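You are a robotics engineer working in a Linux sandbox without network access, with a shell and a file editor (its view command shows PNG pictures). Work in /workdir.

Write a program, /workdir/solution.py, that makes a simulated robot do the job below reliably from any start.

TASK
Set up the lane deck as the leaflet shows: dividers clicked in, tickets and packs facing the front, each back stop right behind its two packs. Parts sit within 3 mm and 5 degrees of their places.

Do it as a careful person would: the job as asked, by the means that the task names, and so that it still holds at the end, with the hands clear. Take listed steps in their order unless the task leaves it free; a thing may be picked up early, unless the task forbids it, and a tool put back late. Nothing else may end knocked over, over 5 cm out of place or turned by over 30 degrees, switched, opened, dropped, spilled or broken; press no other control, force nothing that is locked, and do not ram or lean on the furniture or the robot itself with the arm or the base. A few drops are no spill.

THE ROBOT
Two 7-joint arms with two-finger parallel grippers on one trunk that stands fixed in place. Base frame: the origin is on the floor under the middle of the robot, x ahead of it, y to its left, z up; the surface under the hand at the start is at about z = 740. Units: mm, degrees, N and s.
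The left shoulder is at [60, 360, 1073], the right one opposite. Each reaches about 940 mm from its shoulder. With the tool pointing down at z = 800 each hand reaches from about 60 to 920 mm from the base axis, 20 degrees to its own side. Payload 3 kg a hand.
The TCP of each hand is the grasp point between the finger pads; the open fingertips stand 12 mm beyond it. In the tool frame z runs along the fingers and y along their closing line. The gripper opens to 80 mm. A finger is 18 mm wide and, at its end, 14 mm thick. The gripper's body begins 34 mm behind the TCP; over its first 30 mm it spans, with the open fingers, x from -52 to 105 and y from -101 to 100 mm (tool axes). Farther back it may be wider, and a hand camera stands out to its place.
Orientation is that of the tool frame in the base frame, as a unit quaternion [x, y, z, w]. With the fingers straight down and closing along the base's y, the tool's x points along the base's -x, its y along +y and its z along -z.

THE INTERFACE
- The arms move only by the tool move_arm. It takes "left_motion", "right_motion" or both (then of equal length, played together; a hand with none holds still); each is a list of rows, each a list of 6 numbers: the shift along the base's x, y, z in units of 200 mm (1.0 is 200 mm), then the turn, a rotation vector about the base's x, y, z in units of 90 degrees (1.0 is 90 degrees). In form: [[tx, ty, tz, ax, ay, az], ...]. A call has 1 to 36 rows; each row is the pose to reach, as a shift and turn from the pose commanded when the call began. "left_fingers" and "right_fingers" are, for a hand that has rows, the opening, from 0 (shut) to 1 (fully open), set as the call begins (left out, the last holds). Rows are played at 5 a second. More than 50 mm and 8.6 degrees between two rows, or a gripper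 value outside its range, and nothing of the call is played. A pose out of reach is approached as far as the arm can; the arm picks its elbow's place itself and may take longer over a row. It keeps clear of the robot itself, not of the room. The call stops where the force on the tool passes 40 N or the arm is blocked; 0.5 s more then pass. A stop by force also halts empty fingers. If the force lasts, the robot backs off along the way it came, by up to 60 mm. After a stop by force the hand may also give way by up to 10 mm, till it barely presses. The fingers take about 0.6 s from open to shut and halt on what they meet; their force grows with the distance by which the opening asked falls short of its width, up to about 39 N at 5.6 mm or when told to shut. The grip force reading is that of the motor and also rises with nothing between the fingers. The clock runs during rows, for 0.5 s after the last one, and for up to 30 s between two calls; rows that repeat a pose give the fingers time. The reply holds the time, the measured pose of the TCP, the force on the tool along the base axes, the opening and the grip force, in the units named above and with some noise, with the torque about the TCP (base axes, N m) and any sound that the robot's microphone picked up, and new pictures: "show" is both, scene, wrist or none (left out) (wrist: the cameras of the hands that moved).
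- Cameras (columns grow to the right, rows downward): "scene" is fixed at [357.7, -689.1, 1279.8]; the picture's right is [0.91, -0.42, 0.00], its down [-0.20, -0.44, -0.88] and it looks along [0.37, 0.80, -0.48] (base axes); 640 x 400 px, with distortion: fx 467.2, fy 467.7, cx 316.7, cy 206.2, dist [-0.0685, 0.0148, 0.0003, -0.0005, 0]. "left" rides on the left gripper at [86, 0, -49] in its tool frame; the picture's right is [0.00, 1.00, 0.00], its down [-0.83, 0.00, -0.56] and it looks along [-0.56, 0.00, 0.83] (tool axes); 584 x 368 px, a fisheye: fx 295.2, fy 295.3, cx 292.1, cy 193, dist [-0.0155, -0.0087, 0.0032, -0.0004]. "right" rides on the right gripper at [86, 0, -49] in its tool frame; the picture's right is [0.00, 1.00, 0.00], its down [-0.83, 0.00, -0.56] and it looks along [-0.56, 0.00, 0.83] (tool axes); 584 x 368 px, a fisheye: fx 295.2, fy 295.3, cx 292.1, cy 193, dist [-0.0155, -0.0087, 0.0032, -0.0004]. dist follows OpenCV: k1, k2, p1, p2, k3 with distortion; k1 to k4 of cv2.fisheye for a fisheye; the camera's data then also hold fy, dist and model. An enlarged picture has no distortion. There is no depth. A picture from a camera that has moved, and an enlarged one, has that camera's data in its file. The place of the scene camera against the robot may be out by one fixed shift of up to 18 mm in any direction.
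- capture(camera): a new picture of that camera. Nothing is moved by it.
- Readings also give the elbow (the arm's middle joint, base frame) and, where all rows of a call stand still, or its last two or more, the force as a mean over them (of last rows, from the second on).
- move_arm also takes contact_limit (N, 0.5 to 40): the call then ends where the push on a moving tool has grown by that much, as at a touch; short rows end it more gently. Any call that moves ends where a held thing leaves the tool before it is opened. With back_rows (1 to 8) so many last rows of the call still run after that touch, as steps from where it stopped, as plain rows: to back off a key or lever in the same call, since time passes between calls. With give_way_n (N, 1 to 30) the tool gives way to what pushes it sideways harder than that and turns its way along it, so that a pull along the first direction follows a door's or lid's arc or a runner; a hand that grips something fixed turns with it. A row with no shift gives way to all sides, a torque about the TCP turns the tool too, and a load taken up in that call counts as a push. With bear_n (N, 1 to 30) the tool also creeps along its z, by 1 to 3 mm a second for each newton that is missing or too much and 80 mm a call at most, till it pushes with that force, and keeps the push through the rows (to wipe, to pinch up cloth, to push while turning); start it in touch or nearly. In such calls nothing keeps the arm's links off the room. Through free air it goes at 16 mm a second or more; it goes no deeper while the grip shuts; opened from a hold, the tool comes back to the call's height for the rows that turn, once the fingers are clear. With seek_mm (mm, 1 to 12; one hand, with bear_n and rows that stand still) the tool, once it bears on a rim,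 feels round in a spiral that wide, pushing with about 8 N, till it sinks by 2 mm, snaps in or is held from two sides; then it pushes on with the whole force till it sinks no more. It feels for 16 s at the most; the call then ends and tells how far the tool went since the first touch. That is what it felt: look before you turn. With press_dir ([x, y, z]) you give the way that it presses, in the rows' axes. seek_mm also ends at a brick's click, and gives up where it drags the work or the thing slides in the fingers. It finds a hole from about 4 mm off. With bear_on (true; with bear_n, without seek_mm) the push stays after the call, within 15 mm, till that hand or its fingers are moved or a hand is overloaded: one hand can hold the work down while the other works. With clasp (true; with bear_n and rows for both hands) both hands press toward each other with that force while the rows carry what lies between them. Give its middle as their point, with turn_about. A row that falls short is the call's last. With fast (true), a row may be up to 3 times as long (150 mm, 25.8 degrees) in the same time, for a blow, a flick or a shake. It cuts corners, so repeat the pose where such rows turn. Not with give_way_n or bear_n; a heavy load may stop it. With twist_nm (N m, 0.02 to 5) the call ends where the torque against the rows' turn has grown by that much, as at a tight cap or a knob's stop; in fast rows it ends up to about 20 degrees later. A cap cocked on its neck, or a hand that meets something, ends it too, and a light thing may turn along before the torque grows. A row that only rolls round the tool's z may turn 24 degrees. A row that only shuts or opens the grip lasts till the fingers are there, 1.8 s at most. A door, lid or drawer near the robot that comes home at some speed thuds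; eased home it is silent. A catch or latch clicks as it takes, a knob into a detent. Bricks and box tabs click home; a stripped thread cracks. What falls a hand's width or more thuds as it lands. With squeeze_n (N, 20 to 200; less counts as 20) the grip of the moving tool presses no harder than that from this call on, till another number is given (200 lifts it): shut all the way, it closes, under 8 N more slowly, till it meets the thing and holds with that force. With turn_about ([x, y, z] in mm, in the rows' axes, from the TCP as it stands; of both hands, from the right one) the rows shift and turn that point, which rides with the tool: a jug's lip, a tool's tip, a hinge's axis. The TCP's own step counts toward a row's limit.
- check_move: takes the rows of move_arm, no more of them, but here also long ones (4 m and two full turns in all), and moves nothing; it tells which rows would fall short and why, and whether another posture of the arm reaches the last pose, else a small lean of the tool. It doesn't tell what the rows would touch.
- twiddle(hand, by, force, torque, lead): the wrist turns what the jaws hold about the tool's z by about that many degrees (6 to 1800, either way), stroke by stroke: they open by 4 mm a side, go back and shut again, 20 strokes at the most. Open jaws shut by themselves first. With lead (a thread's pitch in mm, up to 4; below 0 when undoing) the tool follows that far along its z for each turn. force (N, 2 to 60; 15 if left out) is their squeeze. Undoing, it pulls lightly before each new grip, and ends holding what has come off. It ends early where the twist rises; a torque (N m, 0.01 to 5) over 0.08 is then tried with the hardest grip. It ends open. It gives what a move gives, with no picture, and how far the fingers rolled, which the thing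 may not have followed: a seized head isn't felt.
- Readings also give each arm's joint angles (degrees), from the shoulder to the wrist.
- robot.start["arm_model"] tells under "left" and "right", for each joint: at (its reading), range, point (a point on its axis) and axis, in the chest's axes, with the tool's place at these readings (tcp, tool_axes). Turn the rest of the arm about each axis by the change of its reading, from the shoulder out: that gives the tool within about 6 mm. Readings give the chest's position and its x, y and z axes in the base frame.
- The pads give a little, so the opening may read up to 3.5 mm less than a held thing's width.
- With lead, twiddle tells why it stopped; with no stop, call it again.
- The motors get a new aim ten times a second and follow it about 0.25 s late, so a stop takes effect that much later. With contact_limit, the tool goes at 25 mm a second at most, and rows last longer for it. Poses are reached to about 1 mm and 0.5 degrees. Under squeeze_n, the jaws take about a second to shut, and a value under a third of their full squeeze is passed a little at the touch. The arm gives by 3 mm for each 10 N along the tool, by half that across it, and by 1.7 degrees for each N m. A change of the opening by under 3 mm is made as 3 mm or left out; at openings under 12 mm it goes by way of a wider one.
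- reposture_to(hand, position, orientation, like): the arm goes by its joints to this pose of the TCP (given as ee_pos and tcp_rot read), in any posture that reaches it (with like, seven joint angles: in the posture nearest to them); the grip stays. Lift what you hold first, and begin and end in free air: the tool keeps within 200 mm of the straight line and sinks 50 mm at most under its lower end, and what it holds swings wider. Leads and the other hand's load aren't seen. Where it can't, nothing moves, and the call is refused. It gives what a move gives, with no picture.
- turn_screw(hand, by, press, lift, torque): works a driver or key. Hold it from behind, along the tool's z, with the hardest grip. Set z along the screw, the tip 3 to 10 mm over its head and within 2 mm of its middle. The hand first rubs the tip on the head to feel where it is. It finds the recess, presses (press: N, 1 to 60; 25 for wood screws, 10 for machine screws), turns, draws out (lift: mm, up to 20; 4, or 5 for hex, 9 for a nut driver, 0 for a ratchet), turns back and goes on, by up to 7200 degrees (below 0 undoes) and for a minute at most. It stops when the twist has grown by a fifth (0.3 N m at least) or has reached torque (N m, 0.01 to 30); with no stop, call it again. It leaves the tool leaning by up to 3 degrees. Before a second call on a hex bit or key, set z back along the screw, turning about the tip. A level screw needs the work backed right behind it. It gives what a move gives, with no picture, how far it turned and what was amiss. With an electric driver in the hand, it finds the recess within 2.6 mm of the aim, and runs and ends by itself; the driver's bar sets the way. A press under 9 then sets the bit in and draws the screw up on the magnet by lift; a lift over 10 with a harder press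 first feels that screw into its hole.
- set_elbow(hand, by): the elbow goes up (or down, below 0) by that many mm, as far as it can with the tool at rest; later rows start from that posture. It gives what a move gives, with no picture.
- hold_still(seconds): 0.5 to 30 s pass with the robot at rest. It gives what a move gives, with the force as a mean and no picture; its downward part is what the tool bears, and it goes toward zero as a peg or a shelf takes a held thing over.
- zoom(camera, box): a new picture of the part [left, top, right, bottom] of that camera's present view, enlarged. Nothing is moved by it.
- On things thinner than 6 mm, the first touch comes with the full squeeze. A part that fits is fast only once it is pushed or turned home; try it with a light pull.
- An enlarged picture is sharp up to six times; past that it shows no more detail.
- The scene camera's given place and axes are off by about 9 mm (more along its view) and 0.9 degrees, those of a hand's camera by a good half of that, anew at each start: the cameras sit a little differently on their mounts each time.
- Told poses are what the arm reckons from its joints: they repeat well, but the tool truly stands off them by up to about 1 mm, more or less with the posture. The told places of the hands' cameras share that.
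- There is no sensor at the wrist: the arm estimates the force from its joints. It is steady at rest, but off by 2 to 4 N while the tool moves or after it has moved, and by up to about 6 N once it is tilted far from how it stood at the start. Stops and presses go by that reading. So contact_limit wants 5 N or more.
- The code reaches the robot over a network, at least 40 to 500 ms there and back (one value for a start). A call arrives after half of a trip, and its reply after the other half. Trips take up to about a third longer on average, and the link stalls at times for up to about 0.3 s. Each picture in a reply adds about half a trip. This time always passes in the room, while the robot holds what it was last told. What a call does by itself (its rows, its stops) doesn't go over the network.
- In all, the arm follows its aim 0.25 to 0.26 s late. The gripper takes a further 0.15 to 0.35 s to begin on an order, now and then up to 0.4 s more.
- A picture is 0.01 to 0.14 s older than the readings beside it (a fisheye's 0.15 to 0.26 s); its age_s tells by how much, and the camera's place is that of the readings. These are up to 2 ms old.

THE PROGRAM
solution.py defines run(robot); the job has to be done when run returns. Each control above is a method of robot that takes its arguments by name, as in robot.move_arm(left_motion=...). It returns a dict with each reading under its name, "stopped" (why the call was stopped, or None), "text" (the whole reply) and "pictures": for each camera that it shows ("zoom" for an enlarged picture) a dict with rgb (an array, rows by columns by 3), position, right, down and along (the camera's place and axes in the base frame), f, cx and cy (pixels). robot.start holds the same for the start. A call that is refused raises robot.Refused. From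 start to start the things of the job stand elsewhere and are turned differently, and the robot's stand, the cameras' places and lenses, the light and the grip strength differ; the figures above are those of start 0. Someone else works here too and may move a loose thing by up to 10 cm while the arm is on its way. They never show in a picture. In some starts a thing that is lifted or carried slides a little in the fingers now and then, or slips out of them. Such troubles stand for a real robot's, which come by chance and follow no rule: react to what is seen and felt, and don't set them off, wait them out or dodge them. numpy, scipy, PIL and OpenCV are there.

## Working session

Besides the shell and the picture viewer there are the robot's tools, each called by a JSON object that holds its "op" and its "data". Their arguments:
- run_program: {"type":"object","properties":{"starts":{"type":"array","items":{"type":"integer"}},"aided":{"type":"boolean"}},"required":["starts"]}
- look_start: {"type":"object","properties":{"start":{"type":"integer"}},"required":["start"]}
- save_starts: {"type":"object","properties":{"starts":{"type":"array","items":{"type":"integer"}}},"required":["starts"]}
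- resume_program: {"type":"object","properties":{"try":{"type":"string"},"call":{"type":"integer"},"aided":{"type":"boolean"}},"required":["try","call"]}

Start 0 reads:
time_s: 0.0
left_ee_pos: [576.2, 388.4, 1084.7]
left_tcp_rot: [-0.001, 1.0, 0.0, 0.001]
left_contact_force: [0.0, 0.0, 0.0]
left_wrist_torque: [0.0, 0.0, 0.0]
left_finger_gap: 79.9
left_gripper_force: 0.1
left_joint angles: [-3.3, -5.8, 0.1, 123.4, 0.1, 62.4, -3.1]
left_elbow: [109.9, 363.2, 1396.2]
right_ee_pos: [522.3, -102.0, 1083.4]
right_tcp_rot: [0.0, 1.0, 0.0, 0.0]
right_contact_force: [0.0, 0.0, 0.0]
right_wrist_torque: [0.0, 0.0, 0.0]
right_finger_gap: 79.9
right_gripper_force: 0.1
right_joint angles: [22.2, -3.6, 6.8, 121.0, 0.5, 62.7, 28.8]
right_elbow: [112.9, -328.1, 1394.0]
chest position: [-0.2, 0.0, 1073.1]
chest axes: [[1.0, 0.0, 0.0], [0.0, 1.0, 0.0], [0.0, 0.0, 1.0]]
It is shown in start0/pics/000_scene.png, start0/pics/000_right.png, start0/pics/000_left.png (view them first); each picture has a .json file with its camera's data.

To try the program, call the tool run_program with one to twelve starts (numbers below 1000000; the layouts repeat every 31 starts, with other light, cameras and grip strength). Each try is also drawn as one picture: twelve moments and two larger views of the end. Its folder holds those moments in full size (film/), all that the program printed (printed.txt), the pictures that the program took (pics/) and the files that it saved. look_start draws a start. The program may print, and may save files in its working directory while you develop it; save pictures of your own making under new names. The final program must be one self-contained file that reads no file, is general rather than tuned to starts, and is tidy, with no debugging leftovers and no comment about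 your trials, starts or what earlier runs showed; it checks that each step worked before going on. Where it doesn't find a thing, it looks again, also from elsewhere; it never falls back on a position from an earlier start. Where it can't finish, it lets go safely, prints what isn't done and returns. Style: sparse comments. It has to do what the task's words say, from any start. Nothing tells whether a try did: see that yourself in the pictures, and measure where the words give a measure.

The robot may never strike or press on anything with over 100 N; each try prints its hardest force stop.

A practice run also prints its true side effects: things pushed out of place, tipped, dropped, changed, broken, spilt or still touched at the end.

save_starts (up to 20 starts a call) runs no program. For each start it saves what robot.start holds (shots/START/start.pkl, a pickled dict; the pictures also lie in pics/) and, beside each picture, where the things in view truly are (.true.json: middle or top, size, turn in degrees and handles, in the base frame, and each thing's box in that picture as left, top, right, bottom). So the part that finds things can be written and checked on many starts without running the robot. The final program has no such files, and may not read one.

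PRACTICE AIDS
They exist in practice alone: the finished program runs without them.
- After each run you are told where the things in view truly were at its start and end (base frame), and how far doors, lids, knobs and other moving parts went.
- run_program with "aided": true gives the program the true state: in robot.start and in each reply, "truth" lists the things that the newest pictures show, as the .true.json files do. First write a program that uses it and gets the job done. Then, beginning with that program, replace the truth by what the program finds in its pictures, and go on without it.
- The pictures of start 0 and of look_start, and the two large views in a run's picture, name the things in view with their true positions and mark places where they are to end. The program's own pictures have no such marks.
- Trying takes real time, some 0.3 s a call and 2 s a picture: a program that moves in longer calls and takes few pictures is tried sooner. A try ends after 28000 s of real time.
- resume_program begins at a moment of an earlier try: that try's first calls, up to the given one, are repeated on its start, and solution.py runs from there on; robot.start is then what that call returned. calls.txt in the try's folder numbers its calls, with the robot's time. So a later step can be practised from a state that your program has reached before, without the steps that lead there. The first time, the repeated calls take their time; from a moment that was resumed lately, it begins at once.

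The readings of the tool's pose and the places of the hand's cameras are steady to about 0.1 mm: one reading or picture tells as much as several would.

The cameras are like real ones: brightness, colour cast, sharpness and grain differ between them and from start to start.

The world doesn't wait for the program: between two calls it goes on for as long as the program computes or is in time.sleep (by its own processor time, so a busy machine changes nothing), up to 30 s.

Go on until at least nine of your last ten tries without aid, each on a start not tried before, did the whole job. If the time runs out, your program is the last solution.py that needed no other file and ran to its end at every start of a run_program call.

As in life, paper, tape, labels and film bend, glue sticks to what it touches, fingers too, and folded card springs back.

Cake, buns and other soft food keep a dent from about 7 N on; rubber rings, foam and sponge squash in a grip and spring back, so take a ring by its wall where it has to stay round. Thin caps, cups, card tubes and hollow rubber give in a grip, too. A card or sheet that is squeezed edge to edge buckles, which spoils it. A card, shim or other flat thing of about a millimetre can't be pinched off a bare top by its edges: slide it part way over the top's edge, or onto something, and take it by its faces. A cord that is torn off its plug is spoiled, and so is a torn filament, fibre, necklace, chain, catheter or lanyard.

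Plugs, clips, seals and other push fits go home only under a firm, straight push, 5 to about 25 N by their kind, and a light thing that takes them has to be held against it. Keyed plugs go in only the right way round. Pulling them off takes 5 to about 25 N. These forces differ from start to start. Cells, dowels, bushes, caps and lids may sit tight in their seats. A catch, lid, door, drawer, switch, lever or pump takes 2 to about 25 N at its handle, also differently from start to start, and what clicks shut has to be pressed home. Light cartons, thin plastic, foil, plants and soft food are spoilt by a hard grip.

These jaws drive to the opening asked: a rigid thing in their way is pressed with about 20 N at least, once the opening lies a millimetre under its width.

```bash
cd /workdir; ls -laR . | head -50; for f in start0/pics/*.json; do echo $f; cat $f; echo; done; nproc; free -g; python3 -c "import cv2, scipy, numpy; print(cv2.__version__, scipy.__version__, numpy.__version__)"
```

```text
.:
total 16
drwxr-xr-x  4 agent agent 4096 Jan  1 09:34 .
drwxr-xr-x 22 root  root  4096 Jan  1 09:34 ..
drwxr-xr-x  2 agent agent 4096 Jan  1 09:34 pics
drwxr-xr-x  3 agent agent 4096 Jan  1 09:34 start0

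./pics:
total 8
drwxr-xr-x 2 agent agent 4096 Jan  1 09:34 .
drwxr-xr-x 4 agent agent 4096 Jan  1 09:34 ..

./start0:
total 12
drwxr-xr-x 3 agent agent 4096 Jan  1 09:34 .
drwxr-xr-x 4 agent agent 4096 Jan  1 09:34 ..
drwxr-xr-x 2 agent agent 4096 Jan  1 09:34 pics

./start0/pics:
total 1056
drwxr-xr-x 2 agent agent   4096 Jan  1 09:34 .
drwxr-xr-x 3 agent agent   4096 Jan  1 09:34 ..
-rw-r--r-- 1 agent agent    272 Jan  1  1970 000_left.json
-rw-r--r-- 1 agent agent 345493 Jan  1  1970 000_left.png
-rw-r--r-- 1 agent agent    274 Jan  1  1970 000_right.json
-rw-r--r-- 1 agent agent 280430 Jan  1  1970 000_right.png
-rw-r--r-- 1 agent agent    276 Jan  1  1970 000_scene.json
-rw-r--r-- 1 agent agent 426334 Jan  1  1970 000_scene.png
start0/pics/000_left.json
{"position": [489.7, 387.8, 1134.1], "right": [-0.0027, 1.0, -0.0012], "down": [0.8262, 0.0029, 0.5634], "along": [0.5634, 0.0006, -0.8262], "f": 295.2, "cx": 292.1, "cy": 193.0, "fy": 295.3, "dist": [-0.0155, -0.0087, 0.0032, -0.0004], "model": "fisheye", "age_s": 0.166}
start0/pics/000_right.json
{"position": [436.0, -102.3, 1131.4], "right": [-0.0005, 1.0, -0.0008], "down": [0.8273, 0.0009, 0.5617], "along": [0.5617, -0.0003, -0.8273], "f": 295.2, "cx": 292.1, "cy": 193.0, "fy": 295.3, "dist": [-0.0155, -0.0087, 0.0032, -0.0004], "model": "fisheye", "age_s": 0.239}
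start0/pics/000_scene.json
{"position": [357.7, -689.1, 1279.8], "right": [0.9089, -0.4169, 0.0], "down": [-0.2009, -0.4379, -0.8763], "along": [0.3654, 0.7965, -0.4818], "f": 467.2, "cx": 316.7, "cy": 206.2, "fy": 467.7, "dist": [-0.0685, 0.0148, 0.0003, -0.0005, 0], "model": "radial", "age_s": 0.114}
2
               total        used        free      shared  buff/cache   available
Mem:               3           0           3           0           0           3
Swap:              0           0           0
4.12.0 1.16.1 2.3.5
```

View /workdir/start0/pics/000_scene.png

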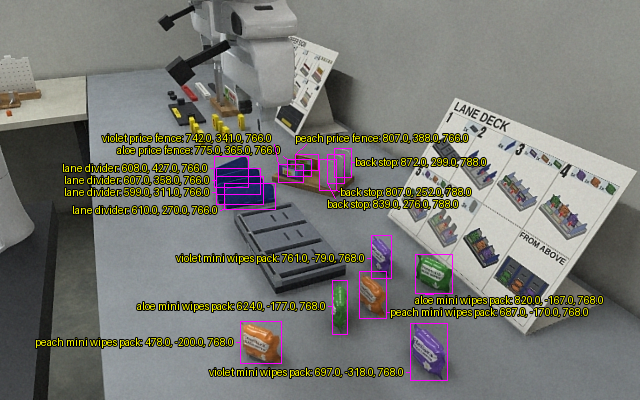

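View /workdir/start0/pics/000_right.png

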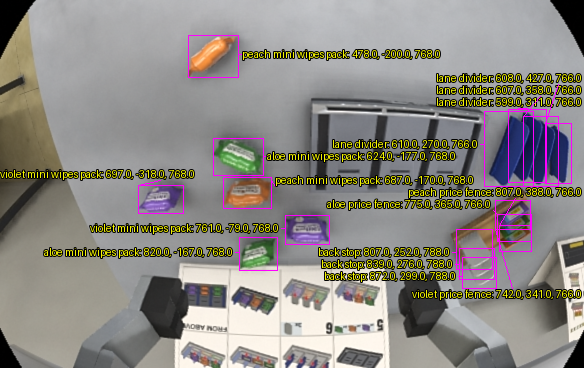

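View /workdir/start0/pics/000_left.png

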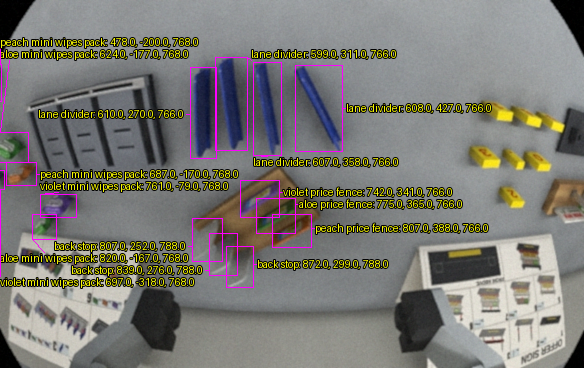

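{"op": "save_starts", "data": {"starts": [0,1,2,3,4,5,6,7,8,9,10,11,12,13,14,15]}}

```text
shots/0: start.pkl, pics/000_scene.true.json, pics/000_right.true.json, pics/000_left.true.json
shots/1: start.pkl, pics/000_scene.true.json, pics/000_right.true.json, pics/000_left.true.json
shots/2: start.pkl, pics/000_scene.true.json, pics/000_right.true.json, pics/000_left.true.json
shots/3: start.pkl, pics/000_scene.true.json, pics/000_right.true.json, pics/000_left.true.json
shots/4: start.pkl, pics/000_scene.true.json, pics/000_right.true.json, pics/000_left.true.json
shots/5: start.pkl, pics/000_scene.true.json, pics/000_right.true.json, pics/000_left.true.json
shots/6: start.pkl, pics/000_scene.true.json, pics/000_right.true.json, pics/000_left.true.json
shots/7: start.pkl, pics/000_scene.true.json, pics/000_right.true.json, pics/000_left.true.json
shots/8: start.pkl, pics/000_scene.true.json, pics/000_right.true.json, pics/000_left.true.json
shots/9: start.pkl, pics/000_scene.true.json, pics/000_right.true.json, pics/000_left.true.json
shots/10: start.pkl, pics/000_scene.true.json, pics/000_right.true.json, pics/000_left.true.json
shots/11: start.pkl, pics/000_scene.true.json, pics/000_right.true.json, pics/000_left.true.json
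shots/12: start.pkl, pics/000_scene.true.json, pics/000_right.true.json, pics/000_left.true.json
shots/13: start.pkl, pics/000_scene.true.json, pics/000_right.true.json, pics/000_left.true.json
shots/14: start.pkl, pics/000_scene.true.json, pics/000_right.true.json, pics/000_left.true.json
shots/15: start.pkl, pics/000_scene.true.json, pics/000_right.true.json, pics/000_left.true.json
```

{"op": "look_start", "data": {"start": 1}}

```text
time_s: 0.0
left_ee_pos: [493.1, 231.1, 1068.3]
left_tcp_rot: [-0.001, 1.0, 0.0, 0.0]
left_contact_force: [0.0, 0.0, 0.0]
left_wrist_torque: [0.0, 0.0, 0.0]
left_finger_gap: 79.9
left_gripper_force: 0.0
left_joint angles: [6.9, -16.4, 9.2, 136.7, 3.0, 59.5, 14.2]
left_elbow: [48.1, 348.0, 1399.1]
right_ee_pos: [667.6, -166.0, 1015.5]
right_tcp_rot: [0.0, 1.0, 0.0, 0.0]
right_contact_force: [0.0, 0.0, 0.0]
right_wrist_torque: [0.0, 0.0, 0.0]
right_finger_gap: 79.9
right_gripper_force: 0.0
right_joint angles: [13.2, 18.3, 5.1, 102.4, -1.9, 59.4, 18.9]
right_elbow: [230.8, -312.9, 1347.0]
chest position: [-0.0, 0.2, 1073.0]
chest axes: [[1.0, 0.0, 0.0], [0.0, 1.0, 0.0], [0.0, 0.0, 1.0]]
pictures: runs/002_start1/pics/000_scene.png, runs/002_start1/pics/000_right.png, runs/002_start1/pics/000_left.png
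```

```bash
cd /workdir; ls -R shots/0; cat shots/0/pics/000_right.true.json; echo; cat shots/0/pics/000_scene.true.json; python3 -c "
import pickle
d=pickle.load(open('shots/0/start.pkl','rb'))
for k,v in d.items():
    if k=='pictures':
        for c,p in v.items(): print(c,{a:(b if a!='rgb' else b.shape) for a,b in p.items()})
    else: print(k,v)
"
```

```text
shots/0:
pics
start.pkl

shots/0/pics:
000_left.json
000_left.png
000_left.true.json
000_right.json
000_right.png
000_right.true.json
000_scene.json
000_scene.png
000_scene.true.json
{"time_s": 0.0, "things": [{"name": "aloe price fence", "centre": [775.0, 365.0, 766.0], "size": [72.0, 4.0, 40.0], "yaw": -54.0, "tilt": 0, "foot_top_z": [746.0, 786.0], "box": [497, 214, 531, 241]}, {"name": "back stop", "centre": [807.0, 252.0, 788.0], "size": [46.0, 4.0, 84.0], "yaw": -54.0, "tilt": 0, "foot_top_z": [746.0, 830.0], "box": [456, 229, 492, 269]}, {"name": "aloe mini wipes pack", "centre": [624.0, -177.0, 768.0], "size": [72.0, 26.0, 56.0], "yaw": -116.0, "tilt": 0, "foot_top_z": [740.0, 796.0], "box": [213, 138, 263, 175]}, {"name": "aloe mini wipes pack", "centre": [820.0, -167.0, 768.0], "size": [72.0, 26.0, 56.0], "yaw": -66.0, "tilt": 0, "foot_top_z": [740.0, 796.0], "box": [239, 237, 277, 270]}, {"name": "peach price fence", "centre": [807.0, 388.0, 766.0], "size": [72.0, 4.0, 40.0], "yaw": -54.0, "tilt": 0, "foot_top_z": [746.0, 786.0], "box": [499, 225, 531, 251]}, {"name": "back stop", "centre": [839.0, 276.0, 788.0], "size": [46.0, 4.0, 84.0], "yaw": -54.0, "tilt": 0, "foot_top_z": [746.0, 830.0], "box": [459, 248, 494, 279]}, {"name": "peach mini wipes pack", "centre": [687.0, -170.0, 768.0], "size": [72.0, 26.0, 56.0], "yaw": -86.0, "tilt": 0, "foot_top_z": [740.0, 796.0], "box": [223, 177, 271, 208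]}, {"name": "peach mini wipes pack", "centre": [478.0, -200.0, 768.0], "size": [72.0, 26.0, 56.0], "yaw": -54.0, "tilt": 0, "foot_top_z": [740.0, 796.0], "box": [188, 35, 238, 77]}, {"name": "violet price fence", "centre": [742.0, 341.0, 766.0], "size": [72.0, 4.0, 40.0], "yaw": -54.0, "tilt": 0, "foot_top_z": [746.0, 786.0], "box": [495, 200, 530, 229]}, {"name": "back stop", "centre": [872.0, 299.0, 788.0], "size": [46.0, 4.0, 84.0], "yaw": -54.0, "tilt": 0, "foot_top_z": [746.0, 830.0], "box": [462, 257, 496, 288]}, {"name": "violet mini wipes pack", "centre": [761.0, -79.0, 768.0], "size": [72.0, 26.0, 56.0], "yaw": -92.0, "tilt": 0, "foot_top_z": [740.0, 796.0], "box": [285, 215, 329, 244]}, {"name": "violet mini wipes pack", "centre": [697.0, -318.0, 768.0], "size": [72.0, 26.0, 56.0], "yaw": -85.0, "tilt": 0, "foot_top_z": [740.0, 796.0], "box": [138, 185, 183, 213]}, {"name": "lane divider", "centre": [610.0, 270.0, 766.0], "size": [14.0, 118.0, 52.0], "yaw": -96.0, "tilt": 0, "foot_top_z": [740.0, 792.0], "box": [484, 111, 533, 186]}, {"name": "lane divider", "centre": [599.0, 311.0, 766.0], "size": [14.0, 118.0, 52.0], "yaw": -86.0, "tilt": 0, "foot_top_z": [740.0, 792.0], "box": [508, 109, 546, 182]}, {"name": "lane divider", "centre": [607.0, 358.0, 766.0], "size": [14.0, 118.0, 52.0], "yaw": -82.0, "tilt": 0, "foot_top_z": [740.0, 792.0], "box": [523, 116, 558, 186]}, {"name": "lane divider", "centre": [608.0, 427.0, 766.0], "size": [14.0, 118.0, 52.0], "yaw": -62.0, "tilt": 0, "foot_top_z": [740.0, 792.0], "box": [545, 123, 571, 183]}]}
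{"time_s": 0.0, "things": [{"name": "aloe price fence", "centre": [775.0, 365.0, 766.0], "size": [72.0, 4.0, 40.0], "yaw": -54.0, "tilt": 0, "foot_top_z": [746.0, 786.0], "box": [287, 159, 311, 176]}, {"name": "back stop", "centre": [807.0, 252.0, 788.0], "size": [46.0, 4.0, 84.0], "yaw": -54.0, "tilt": 0, "foot_top_z": [746.0, 830.0], "box": [319, 159, 336, 190]}, {"name": "aloe mini wipes pack", "centre": [624.0, -177.0, 768.0], "size": [72.0, 26.0, 56.0], "yaw": -116.0, "tilt": 0, "foot_top_z": [740.0, 796.0], "box": [332, 280, 347, 334]}, {"name": "aloe mini wipes pack", "centre": [820.0, -167.0, 768.0], "size": [72.0, 26.0, 56.0], "yaw": -66.0, "tilt": 0, "foot_top_z": [740.0, 796.0], "box": [415, 254, 452, 293]}, {"name": "peach price fence", "centre": [807.0, 388.0, 766.0], "size": [72.0, 4.0, 40.0], "yaw": -54.0, "tilt": 0, "foot_top_z": [746.0, 786.0], "box": [295, 154, 318, 170]}, {"name": "back stop", "centre": [839.0, 276.0, 788.0], "size": [46.0, 4.0, 84.0], "yaw": -54.0, "tilt": 0, "foot_top_z": [746.0, 830.0], "box": [327, 154, 344, 183]}, {"name": "peach mini wipes pack", "centre": [687.0, -170.0, 768.0], "size": [72.0, 26.0, 56.0], "yaw": -86.0, "tilt": 0, "foot_top_z": [740.0, 796.0], "box": [359, 271, 386, 318]}, {"name": "peach mini wipes pack", "centre": [478.0, -200.0, 768.0], "size": [72.0, 26.0, 56.0], "yaw": -54.0, "tilt": 0, "foot_top_z": [740.0, 796.0], "box": [240, 321, 281, 363]}, {"name": "violet price fence", "centre": [742.0, 341.0, 766.0], "size": [72.0, 4.0, 40.0], "yaw": -54.0, "tilt": 0, "foot_top_z": [746.0, 786.0], "box": [278, 164, 303, 182]}, {"name": "back stop", "centre": [872.0, 299.0, 788.0], "size": [46.0, 4.0, 84.0], "yaw": -54.0, "tilt": 0, "foot_top_z": [746.0, 830.0], "box": [334, 148, 351, 177]}, {"name": "violet mini wipes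 pack", "centre": [761.0, -79.0, 768.0], "size": [72.0, 26.0, 56.0], "yaw": -92.0, "tilt": 0, "foot_top_z": [740.0, 796.0], "box": [371, 235, 391, 278]}, {"name": "violet mini wipes pack", "centre": [697.0, -318.0, 768.0], "size": [72.0, 26.0, 56.0], "yaw": -85.0, "tilt": 0, "foot_top_z": [740.0, 796.0], "box": [410, 323, 447, 380]}, {"name": "lane divider", "centre": [610.0, 270.0, 766.0], "size": [14.0, 118.0, 52.0], "yaw": -96.0, "tilt": 0, "foot_top_z": [740.0, 792.0], "box": [224, 183, 275, 209]}, {"name": "lane divider", "centre": [599.0, 311.0, 766.0], "size": [14.0, 118.0, 52.0], "yaw": -86.0, "tilt": 0, "foot_top_z": [740.0, 792.0], "box": [216, 176, 263, 204]}, {"name": "lane divider", "centre": [607.0, 358.0, 766.0], "size": [14.0, 118.0, 52.0], "yaw": -82.0, "tilt": 0, "foot_top_z": [740.0, 792.0], "box": [216, 168, 260, 194]}, {"name": "lane divider", "centre": [608.0, 427.0, 766.0], "size": [14.0, 118.0, 52.0], "yaw": -62.0, "tilt": 0, "foot_top_z": [740.0, 792.0], "box": [214, 156, 248, 187]}]}stopped None
text time_s: 0.0
left_ee_pos: [576.2, 388.4, 1084.7]
left_tcp_rot: [-0.001, 1.0, 0.0, 0.001]
left_contact_force: [0.0, 0.0, 0.0]
left_wrist_torque: [0.0, 0.0, 0.0]
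left_finger_gap: 79.9
left_gripper_force: 0.1
left_joint angles: [-3.3, -5.8, 0.1, 123.4, 0.1, 62.4, -3.1]
left_elbow: [109.9, 363.2, 1396.2]
right_ee_pos: [522.3, -102.0, 1083.4]
right_tcp_rot: [0.0, 1.0, 0.0, 0.0]
right_contact_force: [0.0, 0.0, 0.0]
right_wrist_torque: [0.0, 0.0, 0.0]
right_finger_gap: 79.9
right_gripper_force: 0.1
right_joint angles: [22.2, -3.6, 6.8, 121.0, 0.5, 62.7, 28.8]
right_elbow: [112.9, -328.1, 1394.0]
chest position: [-0.2, 0.0, 1073.1]
chest axes: [[1.0, 0.0, 0.0], [0.0, 1.0, 0.0], [0.0, 0.0, 1.0]]
time_s 0.0
left_ee_pos [576.2, 388.4, 1084.7]
left_tcp_rot [-0.001, 1.0, 0.0, 0.001]
left_contact_force [0.0, 0.0, 0.0]
left_wrist_torque [0.0, 0.0, 0.0]
left_finger_gap 79.9
left_gripper_force 0.1
left_joint angles [-3.3, -5.8, 0.1, 123.4, 0.1, 62.4, -3.1]
left_elbow [109.9, 363.2, 1396.2]
right_ee_pos [522.3, -102.0, 1083.4]
right_tcp_rot [0.0, 1.0, 0.0, 0.0]
right_contact_force [0.0, 0.0, 0.0]
right_wrist_torque [0.0, 0.0, 0.0]
right_finger_gap 79.9
right_gripper_force 0.1
right_joint angles [22.2, -3.6, 6.8, 121.0, 0.5, 62.7, 28.8]
right_elbow [112.9, -328.1, 1394.0]
chest position [-0.2, 0.0, 1073.1]
chest axes [[1.0, 0.0, 0.0], [0.0, 1.0, 0.0], [0.0, 0.0, 1.0]]
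scene {'position': array([ 357.7, -689.1, 1279.8]), 'right': array([ 0.9089, -0.4169,  0.    ]), 'down': array([-0.2009, -0.4379, -0.8763]), 'along': array([ 0.3654,  0.7965, -0.4818]), 'f': 467.2, 'cx': 316.7, 'cy': 206.2, 'fy': 467.7, 'dist': array([-0.0685,  0.0148,  0.0003, -0.0005,  0.    ]), 'model': 'radial', 'age_s': 0.114, 'rgb': (400, 640, 3)}
right {'position': array([ 436. , -102.3, 1131.4]), 'right': array([-5.e-04,  1.e+00, -8.e-04]), 'down': array([0.8273, 0.0009, 0.5617]), 'along': array([ 5.617e-01, -3.000e-04, -8.273e-01]), 'f': 295.2, 'cx': 292.1, 'cy': 193.0, 'fy': 295.3, 'dist': array([-0.0155, -0.0087,  0.0032, -0.0004]), 'model': 'fisheye', 'age_s': 0.239, 'rgb': (368, 584, 3)}
left {'position': array([ 489.7,  387.8, 1134.1]), 'right': array([-0.0027,  1.    , -0.0012]), 'down': array([0.8262, 0.0029, 0.5634]), 'along': array([ 5.634e-01,  6.000e-04, -8.262e-01]), 'f': 295.2, 'cx': 292.1, 'cy': 193.0, 'fy': 295.3, 'dist': array([-0.0155, -0.0087,  0.0032, -0.0004]), 'model': 'fisheye', 'age_s': 0.166, 'rgb': (368, 584, 3)}
arm_model {'left': {'at': [-3.26, -5.84, 0.09, 123.37, 0.07, 62.39, -3.09], 'range': [[-164.0, 164.0], [-99.0, 99.0], [-164.0, 164.0], [6.0, 174.0], [-164.0, 164.0], [-33.0, 179.0], [-209.0, 119.0]], 'point': [[60.0, 360.0, 0.0], [60.0, 360.0, 0.0], [27.9, 358.2, 314.4], [109.8, 362.7, 322.8], [487.9, 383.7, 218.4], [487.9, 383.7, 218.4], [575.9, 388.6, 111.6]], 'axis': [[0.0, 0.0, -1.0], [-0.0569, 0.9984, 0.0], [0.1016, 0.0058, -0.9948], [-0.0554, 0.9985, 0.0002], [-0.8854, -0.0492, 0.4622], [-0.056, 0.9984, -0.0009], [-0.0015, 0.0009, 1.0]], 'slides': [False, False, False, False, False, False, False], 'tcp': [576.1, 388.5, 11.6], 'tool_axes': [[-1.0, -0.0021, -0.0015], [-0.0021, 1.0, -0.0009], [0.0015, -0.0009, -1.0]]}, 'right':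 {'at': [22.21, -3.63, 6.83, 120.97, 0.48, 62.66, 28.81], 'range': [[-164.0, 164.0], [-99.0, 99.0], [-164.0, 164.0], [6.0, 174.0], [-164.0, 164.0], [-33.0, 179.0], [-209.0, 119.0]], 'point': [[60.0, -360.0, 0.0], [60.0, -360.0, 0.0], [41.5, -367.6, 315.4], [113.5, -327.6, 320.6], [445.2, -144.4, 217.3], [445.2, -144.4, 217.3], [522.3, -102.0, 110.3]], 'axis': [[0.0, 0.0, 1.0], [-0.378, 0.9258, 0.0], [-0.0586, -0.0239, 0.998], [-0.4852, 0.8744, -0.0075], [0.7782, 0.4279, -0.4596], [-0.4818, 0.8763, -0.0001], [-0.0004, -0.0003, -1.0]], 'slides': [False, False, False, False, False, False, False], 'tcp': [522.2, -102.0, 10.3], 'tool_axes': [[-1.0, 0.0001, 0.0004], [0.0001, 1.0, -0.0003], [-0.0004, -0.0003, -1.0]]}}
```

View /workdir/runs/002_start1/pics/000_scene.png

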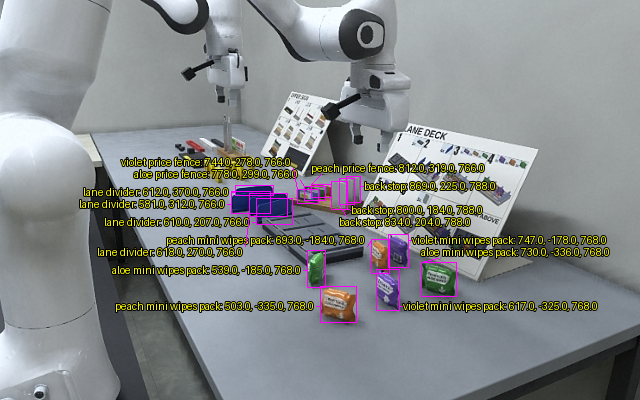

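{"op": "save_starts", "data": {"starts": [16,17,18,19,20,21,22,23,24,25,26,27,28,29,30]}}

```text
shots/16: start.pkl, pics/000_scene.true.json, pics/000_right.true.json, pics/000_left.true.json
shots/17: start.pkl, pics/000_scene.true.json, pics/000_right.true.json, pics/000_left.true.json
shots/18: start.pkl, pics/000_scene.true.json, pics/000_right.true.json, pics/000_left.true.json
shots/19: start.pkl, pics/000_scene.true.json, pics/000_right.true.json, pics/000_left.true.json
shots/20: start.pkl, pics/000_scene.true.json, pics/000_right.true.json, pics/000_left.true.json
shots/21: start.pkl, pics/000_scene.true.json, pics/000_right.true.json, pics/000_left.true.json
shots/22: start.pkl, pics/000_scene.true.json, pics/000_right.true.json, pics/000_left.true.json
shots/23: start.pkl, pics/000_scene.true.json, pics/000_right.true.json, pics/000_left.true.json
shots/24: start.pkl, pics/000_scene.true.json, pics/000_right.true.json, pics/000_left.true.json
shots/25: start.pkl, pics/000_scene.true.json, pics/000_right.true.json, pics/000_left.true.json
shots/26: start.pkl, pics/000_scene.true.json, pics/000_right.true.json, pics/000_left.true.json
shots/27: start.pkl, pics/000_scene.true.json, pics/000_right.true.json, pics/000_left.true.json
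shots/28: start.pkl, pics/000_scene.true.json, pics/000_right.true.json, pics/000_left.true.json
shots/29: start.pkl, pics/000_scene.true.json, pics/000_right.true.json, pics/000_left.true.json
shots/30: start.pkl, pics/000_scene.true.json, pics/000_right.true.json, pics/000_left.true.json
```

```bash
cd /workdir; mkdir -p v; cat > mont.py <<'E'
import sys,cv2,numpy as np
def mont(files,out,cols=3,scale=1.0):
    ims=[cv2.imread(f) if isinstance(f,str) else f for f in files]
    ims=[cv2.resize(i,None,fx=scale,fy=scale,interpolation=cv2.INTER_AREA if scale<1 else cv2.INTER_CUBIC) for i in ims]
    h=max(i.shape[0] for i in ims);w=max(i.shape[1] for i in ims)
    rows=(len(ims)+cols-1)//cols
    M=np.zeros((rows*h,cols*w,3),np.uint8)
    for k,i in enumerate(ims):
        M[k//cols*h:k//cols*h+i.shape[0],k%cols*w:k%cols*w+i.shape[1]]=i
    cv2.imwrite(out,M)
if __name__=='__main__':
    mont(sys.argv[4:],sys.argv[1],int(sys.argv[2]),float(sys.argv[3]))
E
python3 mont.py v/a.png 3 1 $(for i in 0 1 2 3 4 5 6 7 8; do echo shots/$i/pics/000_scene.png; done)
```

```text
(no output)
```

View /workdir/v/a.png

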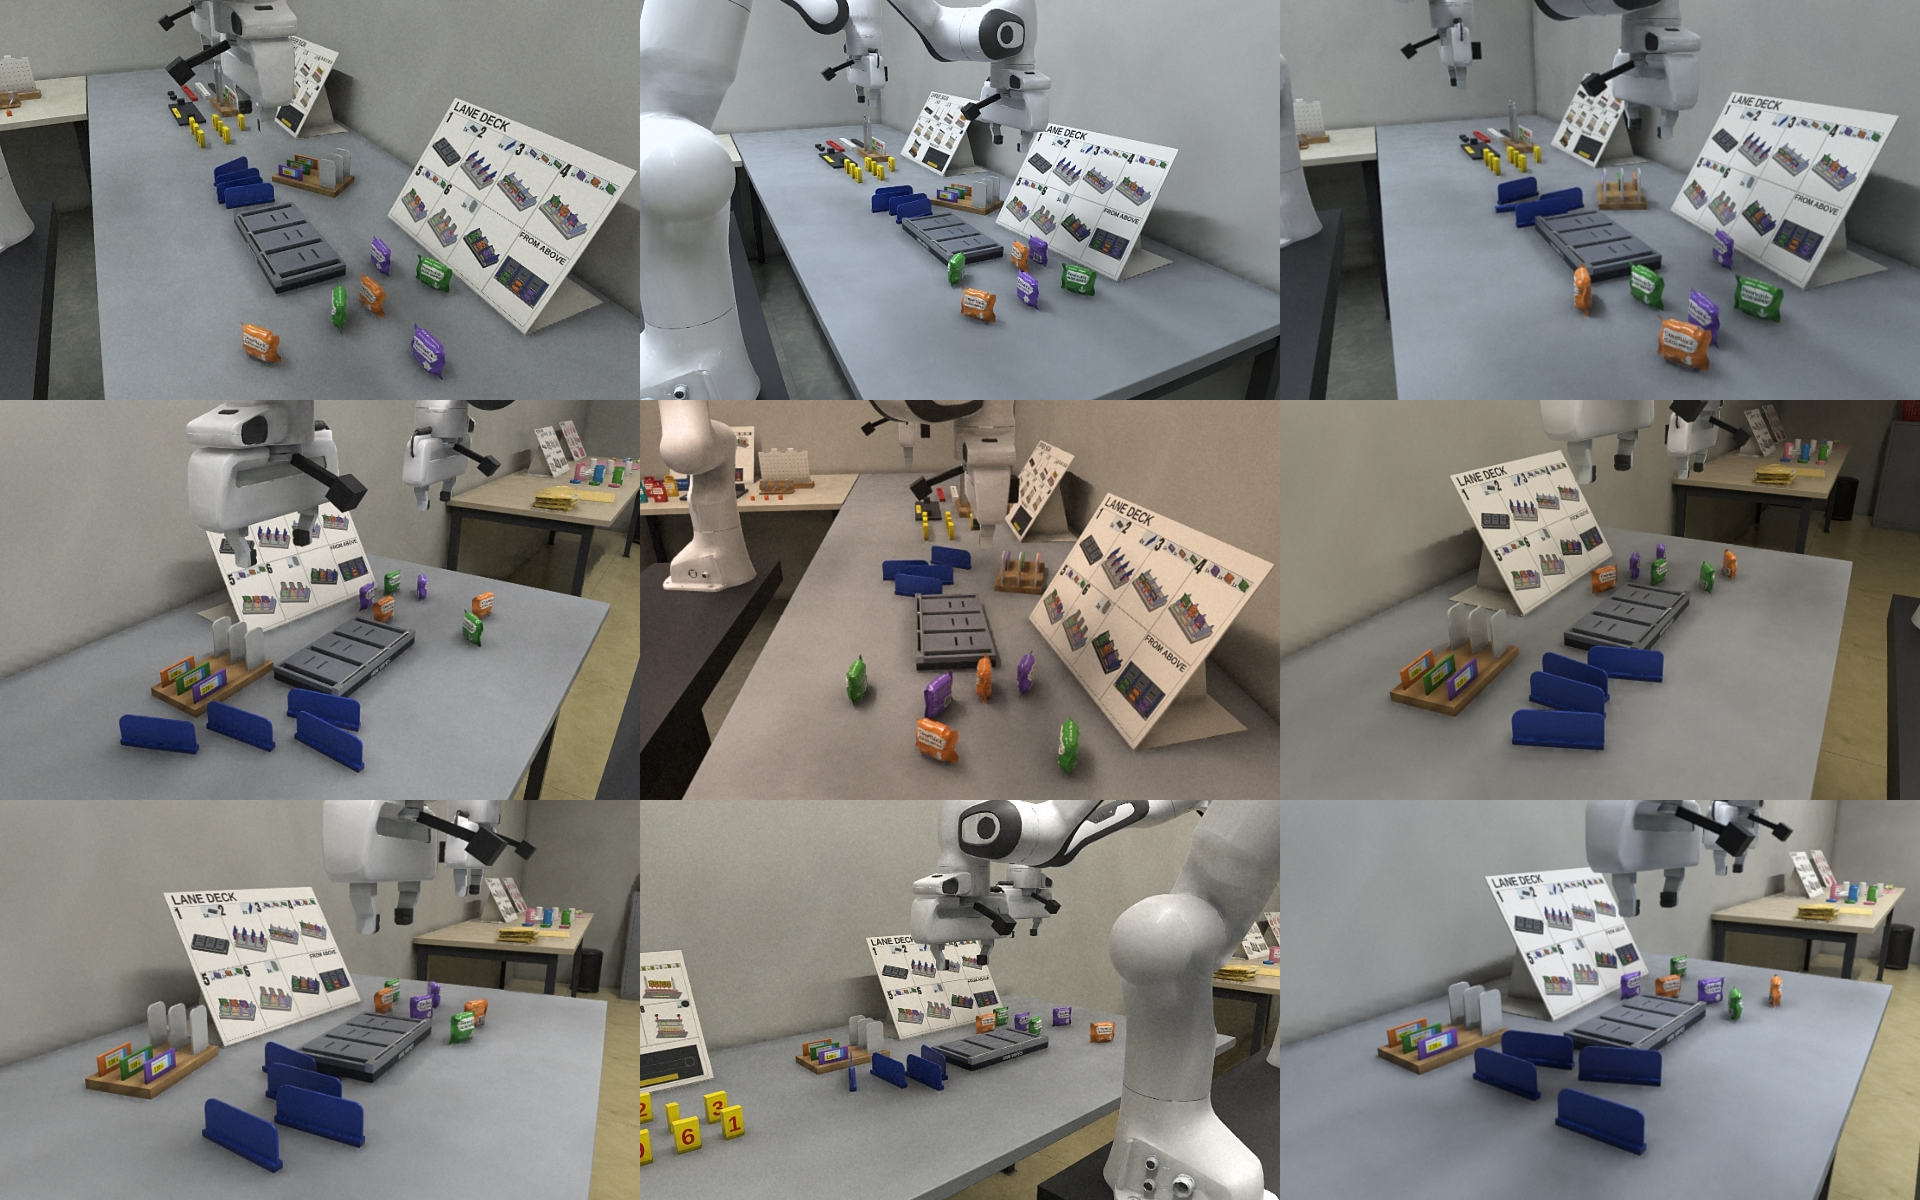

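```bash
cd /workdir; cat > stats.py <<'E'
import json,glob,pickle,numpy as np
for s in range(31):
    T={}
    for c in ('scene','left','right'):
        for t in json.load(open(f'shots/{s}/pics/000_{c}.true.json'))['things']:
            T[(t['name'],tuple(t['centre']))]=t
    d=pickle.load(open(f'shots/{s}/start.pkl','rb'))
    print('S',s,len(T),d['left_ee_pos'],d['right_ee_pos'],d['pictures']['scene']['position'])
    if s<31:
      for key in ('divider','fence','stop','pack'):
        print('   ',key,' '.join(f"{k[0][:2]}({t['centre'][0]:.0f},{t['centre'][1]:.0f},{t['yaw']:.0f})" for k,t in sorted(T.items()) if key in k[0]))
    print('   other',[k for k in T if not any(q in k[0] for q in ('divider','fence','stop','pack'))], set(t['foot_top_z'][0] for t in T.values()))
E
python3 stats.py
```

```text
S 0 16 [576.2, 388.4, 1084.7] [522.3, -102.0, 1083.4] [ 357.7 -689.1 1279.8]
    divider la(599,311,-86) la(607,358,-82) la(608,427,-62) la(610,270,-96)
    fence al(775,365,-54) pe(807,388,-54) vi(742,341,-54)
    stop ba(807,252,-54) ba(839,276,-54) ba(872,299,-54)
    pack al(624,-177,-116) al(820,-167,-66) pe(478,-200,-54) pe(687,-170,-86) vi(697,-318,-85) vi(761,-79,-92)
   other [] {746.0, 740.0}
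S 1 16 [493.1, 231.1, 1068.3] [667.6, -166.0, 1015.5] [  105.8 -1036.   1216.4]
    divider la(581,312,-91) la(610,207,-74) la(612,370,-93) la(618,270,-88)
    fence al(778,299,-59) pe(812,319,-59) vi(744,278,-59)
    stop ba(800,184,-59) ba(834,204,-59) ba(869,225,-59)
    pack al(539,-185,-138) al(730,-336,-60) pe(503,-335,-59) pe(693,-184,-99) vi(617,-325,-91) vi(747,-178,91)
   other [] {746.0, 740.0}
S 2 16 [443.5, 318.4, 1036.9] [662.8, -119.5, 986.4] [ 286.9 -770.8 1114.2]
    divider la(562,309,83) la(576,376,-69) la(578,185,-87) la(642,238,-76)
    fence al(828,319,-113) pe(865,304,-113) vi(791,334,-113)
    stop ba(749,233,-113) ba(786,218,-113) ba(823,202,-113)
    pack al(609,-213,-75) al(732,-314,-65) pe(521,-182,-110) pe(576,-361,-61) vi(634,-322,-92) vi(799,-149,-103)
   other [] {746.0, 740.0, 735.0}
S 3 16 [514.4, 221.9, 1061.7] [533.0, -234.8, 1035.1] [ 147.6  630.1 1219.9]
    divider la(494,152,-94) la(544,95,-74) la(620,201,-82) la(700,287,-64)
    fence al(769,158,-89) pe(809,159,-89) vi(729,158,-89)
    stop ba(730,48,-89) ba(770,48,-89) ba(810,49,-89)
    pack al(462,-309,141) al(727,-451,-96) pe(486,-441,-109) pe(656,-289,-97) vi(652,-464,-62) vi(730,-334,-84)
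   other [] {746.0, 740.0}
S 4 16 [543.7, 354.1, 1038.5] [658.8, -124.3, 992.5] [ 561.5 -836.9 1204.9]
    divider la(526,311,-92) la(557,199,-112) la(585,270,-88) la(647,400,-120)
    fence al(832,336,-107) pe(871,324,-107) vi(794,347,-107)
    stop ba(763,242,-107) ba(801,230,-107) ba(840,219,-107)
    pack al(454,-187,-100) al(749,-365,-107) pe(572,-338,-37) pe(658,-195,-99) vi(583,-236,-129) vi(729,-188,66)
   other [] {746.0, 740.0}
S 5 16 [530.3, 201.2, 1082.0] [575.6, -261.7, 1011.4] [ 269.4  720.5 1179.4]
    divider la(551,91,-72) la(558,278,-68) la(588,207,-89) la(604,158,-96)
    fence al(779,253,-82) pe(818,258,-82) vi(739,248,-82)
    stop ba(754,139,-82) ba(793,144,-82) ba(833,149,-82)
    pack al(545,-333,-57) al(655,-320,-96) pe(521,-441,-59) pe(740,-220,-117) vi(692,-429,-66) vi(719,-330,-70)
   other [] {746.0, 740.0}
S 6 16 [469.1, 302.4, 997.3] [504.9, -156.3, 1012.6] [ 266.5  774.7 1051.1]
    divider la(547,309,-91) la(599,389,-100) la(600,255,-94) la(661,196,-108)
    fence al(854,308,-78) pe(893,316,-78) vi(815,300,-78)
    stop ba(838,192,-78) ba(877,200,-78) ba(916,208,-78)
    pack al(488,-115,-112) al(712,-325,-95) pe(492,-216,66) pe(688,-223,-96) vi(597,-205,-112) vi(615,-339,-57)
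   other [] {746.0, 740.0}
S 7 16 [420.1, 392.7, 1013.7] [636.7, -13.3, 1029.4] [-238.3 1000.3 1147.2]
    divider la(573,363,-92) la(609,307,-103) la(632,411,-91) la(677,471,-120)
    fence al(816,458,-91) pe(856,457,-91) vi(776,459,-91)
    stop ba(773,349,-91) ba(813,348,-91) ba(853,347,-91)
    pack al(640,-83,-74) al(788,-103,-87) pe(484,-174,-124) pe(758,-13,-99) vi(665,-238,-105) vi(698,-95,-85)
   other [] {746.0, 740.0}
S 8 16 [474.4, 261.1, 1005.1] [547.5, -201.4, 1020.4] [ 205.3  774.4 1084.8]
    divider la(491,341,-90) la(546,204,-66) la(669,308,-91) la(683,221,-73)
    fence al(857,297,-93) pe(897,294,-93) vi(817,299,-93)
    stop ba(810,189,-93) ba(850,187,-93) ba(890,184,-93)
    pack al(503,-157,-64) al(723,-372,-100) pe(462,-293,-74) pe(659,-188,-114) vi(576,-216,-118) vi(739,-163,-96)
   other [] {746.0, 740.0}
S 9 16 [433.9, 287.6, 1053.7] [493.3, -152.3, 1087.9] [ 285.9 -714.  1261.5]
    divider la(555,395,-91) la(584,247,-110) la(590,309,-90) la(607,181,-84)
    fence al(793,314,-79) pe(832,322,-79) vi(754,307,-79)
    stop ba(775,199,-79) ba(814,206,-79) ba(853,214,-79)
    pack al(574,-239,-83) al(736,-322,-137) pe(503,-202,-65) pe(664,-193,-49) vi(654,-326,-62) vi(737,-148,-101)
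   other [] {746.0, 740.0}
S 10 16 [501.6, 275.5, 1032.7] [571.9, -146.6, 986.1] [  77.3 -724.4 1063.7]
    divider la(601,143,-83) la(617,207,-83) la(668,338,-73) la(675,257,-94)
    fence al(855,263,-86) pe(894,266,-86) vi(815,261,-86)
    stop ba(822,151,-86) ba(862,154,-86) ba(902,157,-86)
    pack al(559,-247,-97) al(786,-365,-76) pe(603,-388,170) pe(779,-151,-86) vi(682,-260,-103) vi(712,-421,-58)
   other [] {746.0, 740.0}
S 11 16 [602.5, 260.0, 1072.6] [549.7, -210.1, 1037.1] [ 575.7 -919.5 1244.4]
    divider la(555,150,-80) la(595,308,-72) la(610,256,-88) la(646,213,-98)
    fence al(821,280,-97) pe(860,276,-97) vi(781,285,-97)
    stop ba(768,176,-97) ba(807,171,-97) ba(847,166,-97)
    pack al(541,-234,-104) al(745,-416,-86) pe(578,-367,-105) pe(648,-283,-77) vi(663,-388,-90) vi(726,-204,-79)
   other [] {746.0, 740.0}
S 12 16 [563.9, 283.2, 1023.1] [640.2, -236.9, 1033.4] [  113.  -1070.1  1233. ]
    divider la(582,267,-88) la(618,210,-92) la(636,344,-91) la(658,301,-91)
    fence al(870,317,-122) pe(904,296,-122) vi(836,338,-122)
    stop ba(778,245,-122) ba(812,224,-122) ba(846,202,-122)
    pack al(551,-250,-52) al(780,-278,-91) pe(518,-369,-139) pe(671,-224,-87) vi(634,-366,-106) vi(722,-180,-90)
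   other [] {746.0, 740.0}
S 13 16 [534.2, 265.4, 1025.8] [542.3, -219.8, 1083.3] [ 166.4  721.  1085.2]
    divider la(529,390,-86) la(569,310,-84) la(606,272,-92) la(610,206,-94)
    fence al(823,284,-79) pe(862,291,-79) vi(783,277,-79)
    stop ba(803,168,-79) ba(843,176,-79) ba(882,183,-79)
    pack al(579,-234,-106) al(706,-322,-89) pe(511,-348,-67) pe(659,-203,-123) vi(588,-367,-90) vi(726,-216,-97)
   other [] {746.0, 740.0, 735.0}
S 14 16 [578.4, 335.4, 1061.3] [647.5, -259.2, 988.5] [ 397.2  793.5 1078.1]
    divider la(497,183,-84) la(508,279,-99) la(646,201,-93) la(684,279,-80)
    fence al(857,293,-107) pe(895,281,-107) vi(819,305,-107)
    stop ba(786,200,-107) ba(824,188,-107) ba(862,176,-107)
    pack al(485,-232,-66) al(773,-342,-105) pe(554,-306,-114) pe(753,-119,-116) vi(639,-300,-76) vi(668,-207,-122)
   other [] {746.0, 740.0}
S 15 16 [528.4, 378.4, 1010.5] [574.8, -139.1, 1024.6] [ 214.4 -774.9 1103.4]
    divider la(496,364,-111) la(581,178,-87) la(593,301,-79) la(600,241,-75)
    fence al(782,338,-65) pe(818,355,-65) vi(746,320,-65)
    stop ba(793,221,-65) ba(829,238,-65) ba(865,255,-65)
    pack al(486,-231,-115) al(739,-341,-60) pe(470,-346,-113) pe(648,-181,-93) vi(543,-359,-121) vi(731,-107,-99)
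   other [] {746.0, 740.0}
S 16 16 [578.8, 384.9, 1068.2] [479.3, -74.3, 1028.5] [ -98.1 1007.2 1285.8]
    divider la(618,364,-89) la(632,300,82) la(642,406,-91) la(684,484,80)
    fence al(850,396,-69) pe(888,410,-69) vi(813,381,-69)
    stop ba(852,278,-69) ba(890,293,-69) ba(927,307,-69)
    pack al(572,-92,-87) al(719,-274,-75) pe(545,-242,-113) pe(667,-111,-61) vi(647,-272,-78) vi(737,-97,-98)
   other [] {746.0, 740.0, 735.0}
S 17 16 [558.9, 343.4, 1002.3] [653.0, -179.6, 999.8] [ 593.4  817.6 1080.3]
    divider la(600,259,-93) la(628,345,-100) la(629,203,-86) la(733,126,-91)
    fence al(822,299,-76) pe(861,309,-76) vi(783,290,-76)
    stop ba(810,183,-76) ba(848,192,-76) ba(887,202,-76)
    pack al(499,-181,-123) al(763,-428,-81) pe(586,-369,-48) pe(729,-233,-100) vi(581,-250,-84) vi(784,-255,-92)
   other [] {746.0, 740.0}
S 18 16 [621.0, 299.0, 1059.7] [631.8, -118.4, 1043.5] [  59.3 1097.3 1163.8]
    divider la(556,240,-97) la(560,199,-87) la(580,371,-79) la(627,310,-84)
    fence al(778,348,-74) pe(816,359,-74) vi(739,336,-74)
    stop ba(770,231,-74) ba(809,242,-74) ba(847,253,-74)
    pack al(536,-186,-116) al(739,-290,-60) pe(515,-322,-90) pe(656,-217,-109) vi(617,-348,-66) vi(776,-176,-133)
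   other [] {746.0, 740.0}
S 19 16 [325.0, 685.3, 1055.8] [547.9, -180.3, 1048.8] [ 309.7 -790.5 1162.6]
    divider la(587,257,-95) la(607,388,-113) la(610,217,-84) la(632,304,-93)
    fence al(831,354,-88) pe(871,355,-88) vi(791,353,-88)
    stop ba(795,243,-88) ba(835,244,-88) ba(875,245,-88)
    pack al(595,-203,165) al(723,-313,45) pe(469,-284,-66) pe(690,-220,-86) vi(631,-322,-97) vi(738,-201,-90)
   other [] {746.0, 740.0}
S 20 16 [486.3, 280.3, 1011.7] [529.1, -90.9, 1008.2] [ 436.1 -760.2 1214. ]
    divider la(529,433,-78) la(597,324,-98) la(616,265,-96) la(634,225,-91)
    fence al(808,347,-67) pe(844,362,-67) vi(771,331,-67)
    stop ba(815,230,-67) ba(851,246,-67) ba(888,261,-67)
    pack al(477,-41,-55) al(738,-276,-112) pe(566,-304,-95) pe(649,-166,-100) vi(617,-319,-90) vi(733,-117,-174)
   other [] {746.0, 740.0}
S 21 16 [615.4, 233.4, 999.9] [636.9, -242.2, 1026.1] [ 289.   791.2 1140.2]
    divider la(537,336,-54) la(602,212,-98) la(609,253,-89) la(611,169,-92)
    fence al(760,285,-89) pe(800,286,-89) vi(720,284,-89)
    stop ba(723,174,-89) ba(763,175,-89) ba(803,176,-89)
    pack al(522,-236,-80) al(755,-387,-94) pe(453,-301,-67) pe(672,-278,112) vi(696,-389,-91) vi(729,-240,-87)
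   other [] {746.0, 740.0, 735.0}
S 22 16 [582.7, 348.9, 1046.9] [548.6, -195.8, 996.2] [  31.4  979.7 1411.5]
    divider la(488,154,-78) la(491,323,-70) la(565,248,-82) la(641,188,-82)
    fence al(793,249,-58) pe(827,270,-58) vi(759,227,-58)
    stop ba(818,134,-58) ba(852,156,-58) ba(886,177,-58)
    pack al(625,-267,-71) al(709,-383,-91) pe(456,-241,-74) pe(524,-248,-78) vi(603,-375,-102) vi(766,-278,-68)
   other [] {746.0, 740.0}
S 23 16 [568.4, 218.5, 1082.6] [553.3, -332.5, 988.4] [  320.2 -1279.8  1257.7]
    divider la(523,85,-90) la(555,174,-67) la(557,117,-88) la(674,276,-118)
    fence al(771,145,-81) pe(811,151,-81) vi(732,139,-81)
    stop ba(749,30,-81) ba(789,36,-81) ba(828,42,-81)
    pack al(595,-338,65) al(790,-402,-83) pe(489,-409,-115) pe(669,-296,-103) vi(554,-455,-77) vi(806,-303,-85)
   other [] {746.0, 740.0}
S 24 16 [556.7, 337.3, 1050.2] [593.7, -172.6, 1064.1] [ 288.2 -783.4 1243.4]
    divider la(540,185,-95) la(571,291,-102) la(576,363,-91) la(614,241,-84)
    fence al(826,345,-108) pe(864,333,-108) vi(788,357,-108)
    stop ba(755,252,-108) ba(793,240,-108) ba(831,228,-108)
    pack al(504,-186,-79) al(771,-321,-81) pe(539,-324,-94) pe(646,-187,-94) vi(635,-347,-82) vi(754,-132,-85)
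   other [] {746.0, 740.0}
S 25 16 [602.2, 269.1, 1039.3] [563.5, -111.5, 985.0] [ 363.4  838.4 1256.7]
    divider la(579,207,-100) la(583,317,-89) la(658,268,-94) la(687,388,-108)
    fence al(836,308,-74) pe(874,319,-74) vi(797,297,-74)
    stop ba(828,191,-74) ba(866,202,-74) ba(905,213,-74)
    pack al(626,-219,-78) al(864,-341,-178) pe(580,-346,-7) pe(692,-216,-92) vi(573,-225,-94) vi(770,-142,-90)
   other [] {746.0, 740.0}
S 26 16 [580.6, 371.5, 986.2] [510.9, -131.1, 1054.4] [ 290.2 -711.6 1186. ]
    divider la(547,257,73) la(566,416,-88) la(595,315,-84) la(627,357,-91)
    fence al(774,306,-94) pe(813,303,-94) vi(734,309,-94)
    stop ba(726,199,-94) ba(766,196,-94) ba(806,193,-94)
    pack al(568,-167,-104) al(807,-160,-83) pe(562,-261,-176) pe(677,-145,-88) vi(701,-304,-65) vi(728,-97,-78)
   other [] {746.0, 740.0, 735.0}
S 27 16 [543.8, 256.0, 1050.2] [498.5, -204.0, 1086.3] [ -48.9 1007.9 1126.5]
    divider la(577,188,-71) la(600,385,-64) la(610,310,-90) la(633,260,-101)
    fence al(834,288,-115) pe(870,271,-115) vi(798,305,-115)
    stop ba(751,205,-115) ba(787,188,-115) ba(824,171,-115)
    pack al(584,-212,-117) al(749,-316,-97) pe(532,-346,-116) pe(678,-180,-94) vi(679,-347,-56) vi(748,-221,-81)
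   other [] {746.0, 740.0}
S 28 16 [576.7, 395.7, 1042.7] [573.5, -160.4, 1050.9] [  80.7 -574.8 1197.7]
    divider la(565,248,-111) la(607,302,-93) la(667,185,-78) la(668,366,-104)
    fence al(814,318,-70) pe(852,332,-70) vi(776,305,-70)
    stop ba(814,201,-70) ba(851,215,-70) ba(889,228,-70)
    pack al(504,-182,152) al(760,-316,-144) pe(482,-319,-122) pe(649,-206,-92) vi(613,-326,-107) vi(738,-184,-87)
   other [] {746.0, 740.0}
S 29 16 [453.3, 269.9, 1009.2] [514.5, -150.4, 1016.2] [ 275.  -762.6 1146.6]
    divider la(500,255,-82) la(607,310,-94) la(613,390,-93) la(650,213,-102)
    fence al(811,297,-84) pe(850,301,-84) vi(771,293,-84)
    stop ba(782,183,-84) ba(821,187,-84) ba(861,191,-84)
    pack al(557,-202,-94) al(717,-368,-83) pe(535,-290,172) pe(653,-219,-95) vi(614,-330,-77) vi(760,-165,132)
   other [] {746.0, 740.0}
S 30 16 [472.3, 296.6, 1079.3] [502.7, -146.6, 992.2] [ 101.3 1064.4 1224. ]
    divider la(538,251,-100) la(578,378,-73) la(653,186,-86) la(668,280,-57)
    fence al(831,250,-95) pe(871,246,-95) vi(791,253,-95)
    stop ba(781,144,-95) ba(821,140,-95) ba(861,137,-95)
    pack al(649,-250,-67) al(790,-287,-168) pe(540,-325,-108) pe(711,-206,-91) vi(632,-343,-125) vi(813,-122,-73)
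   other [] {746.0, 740.0}
```

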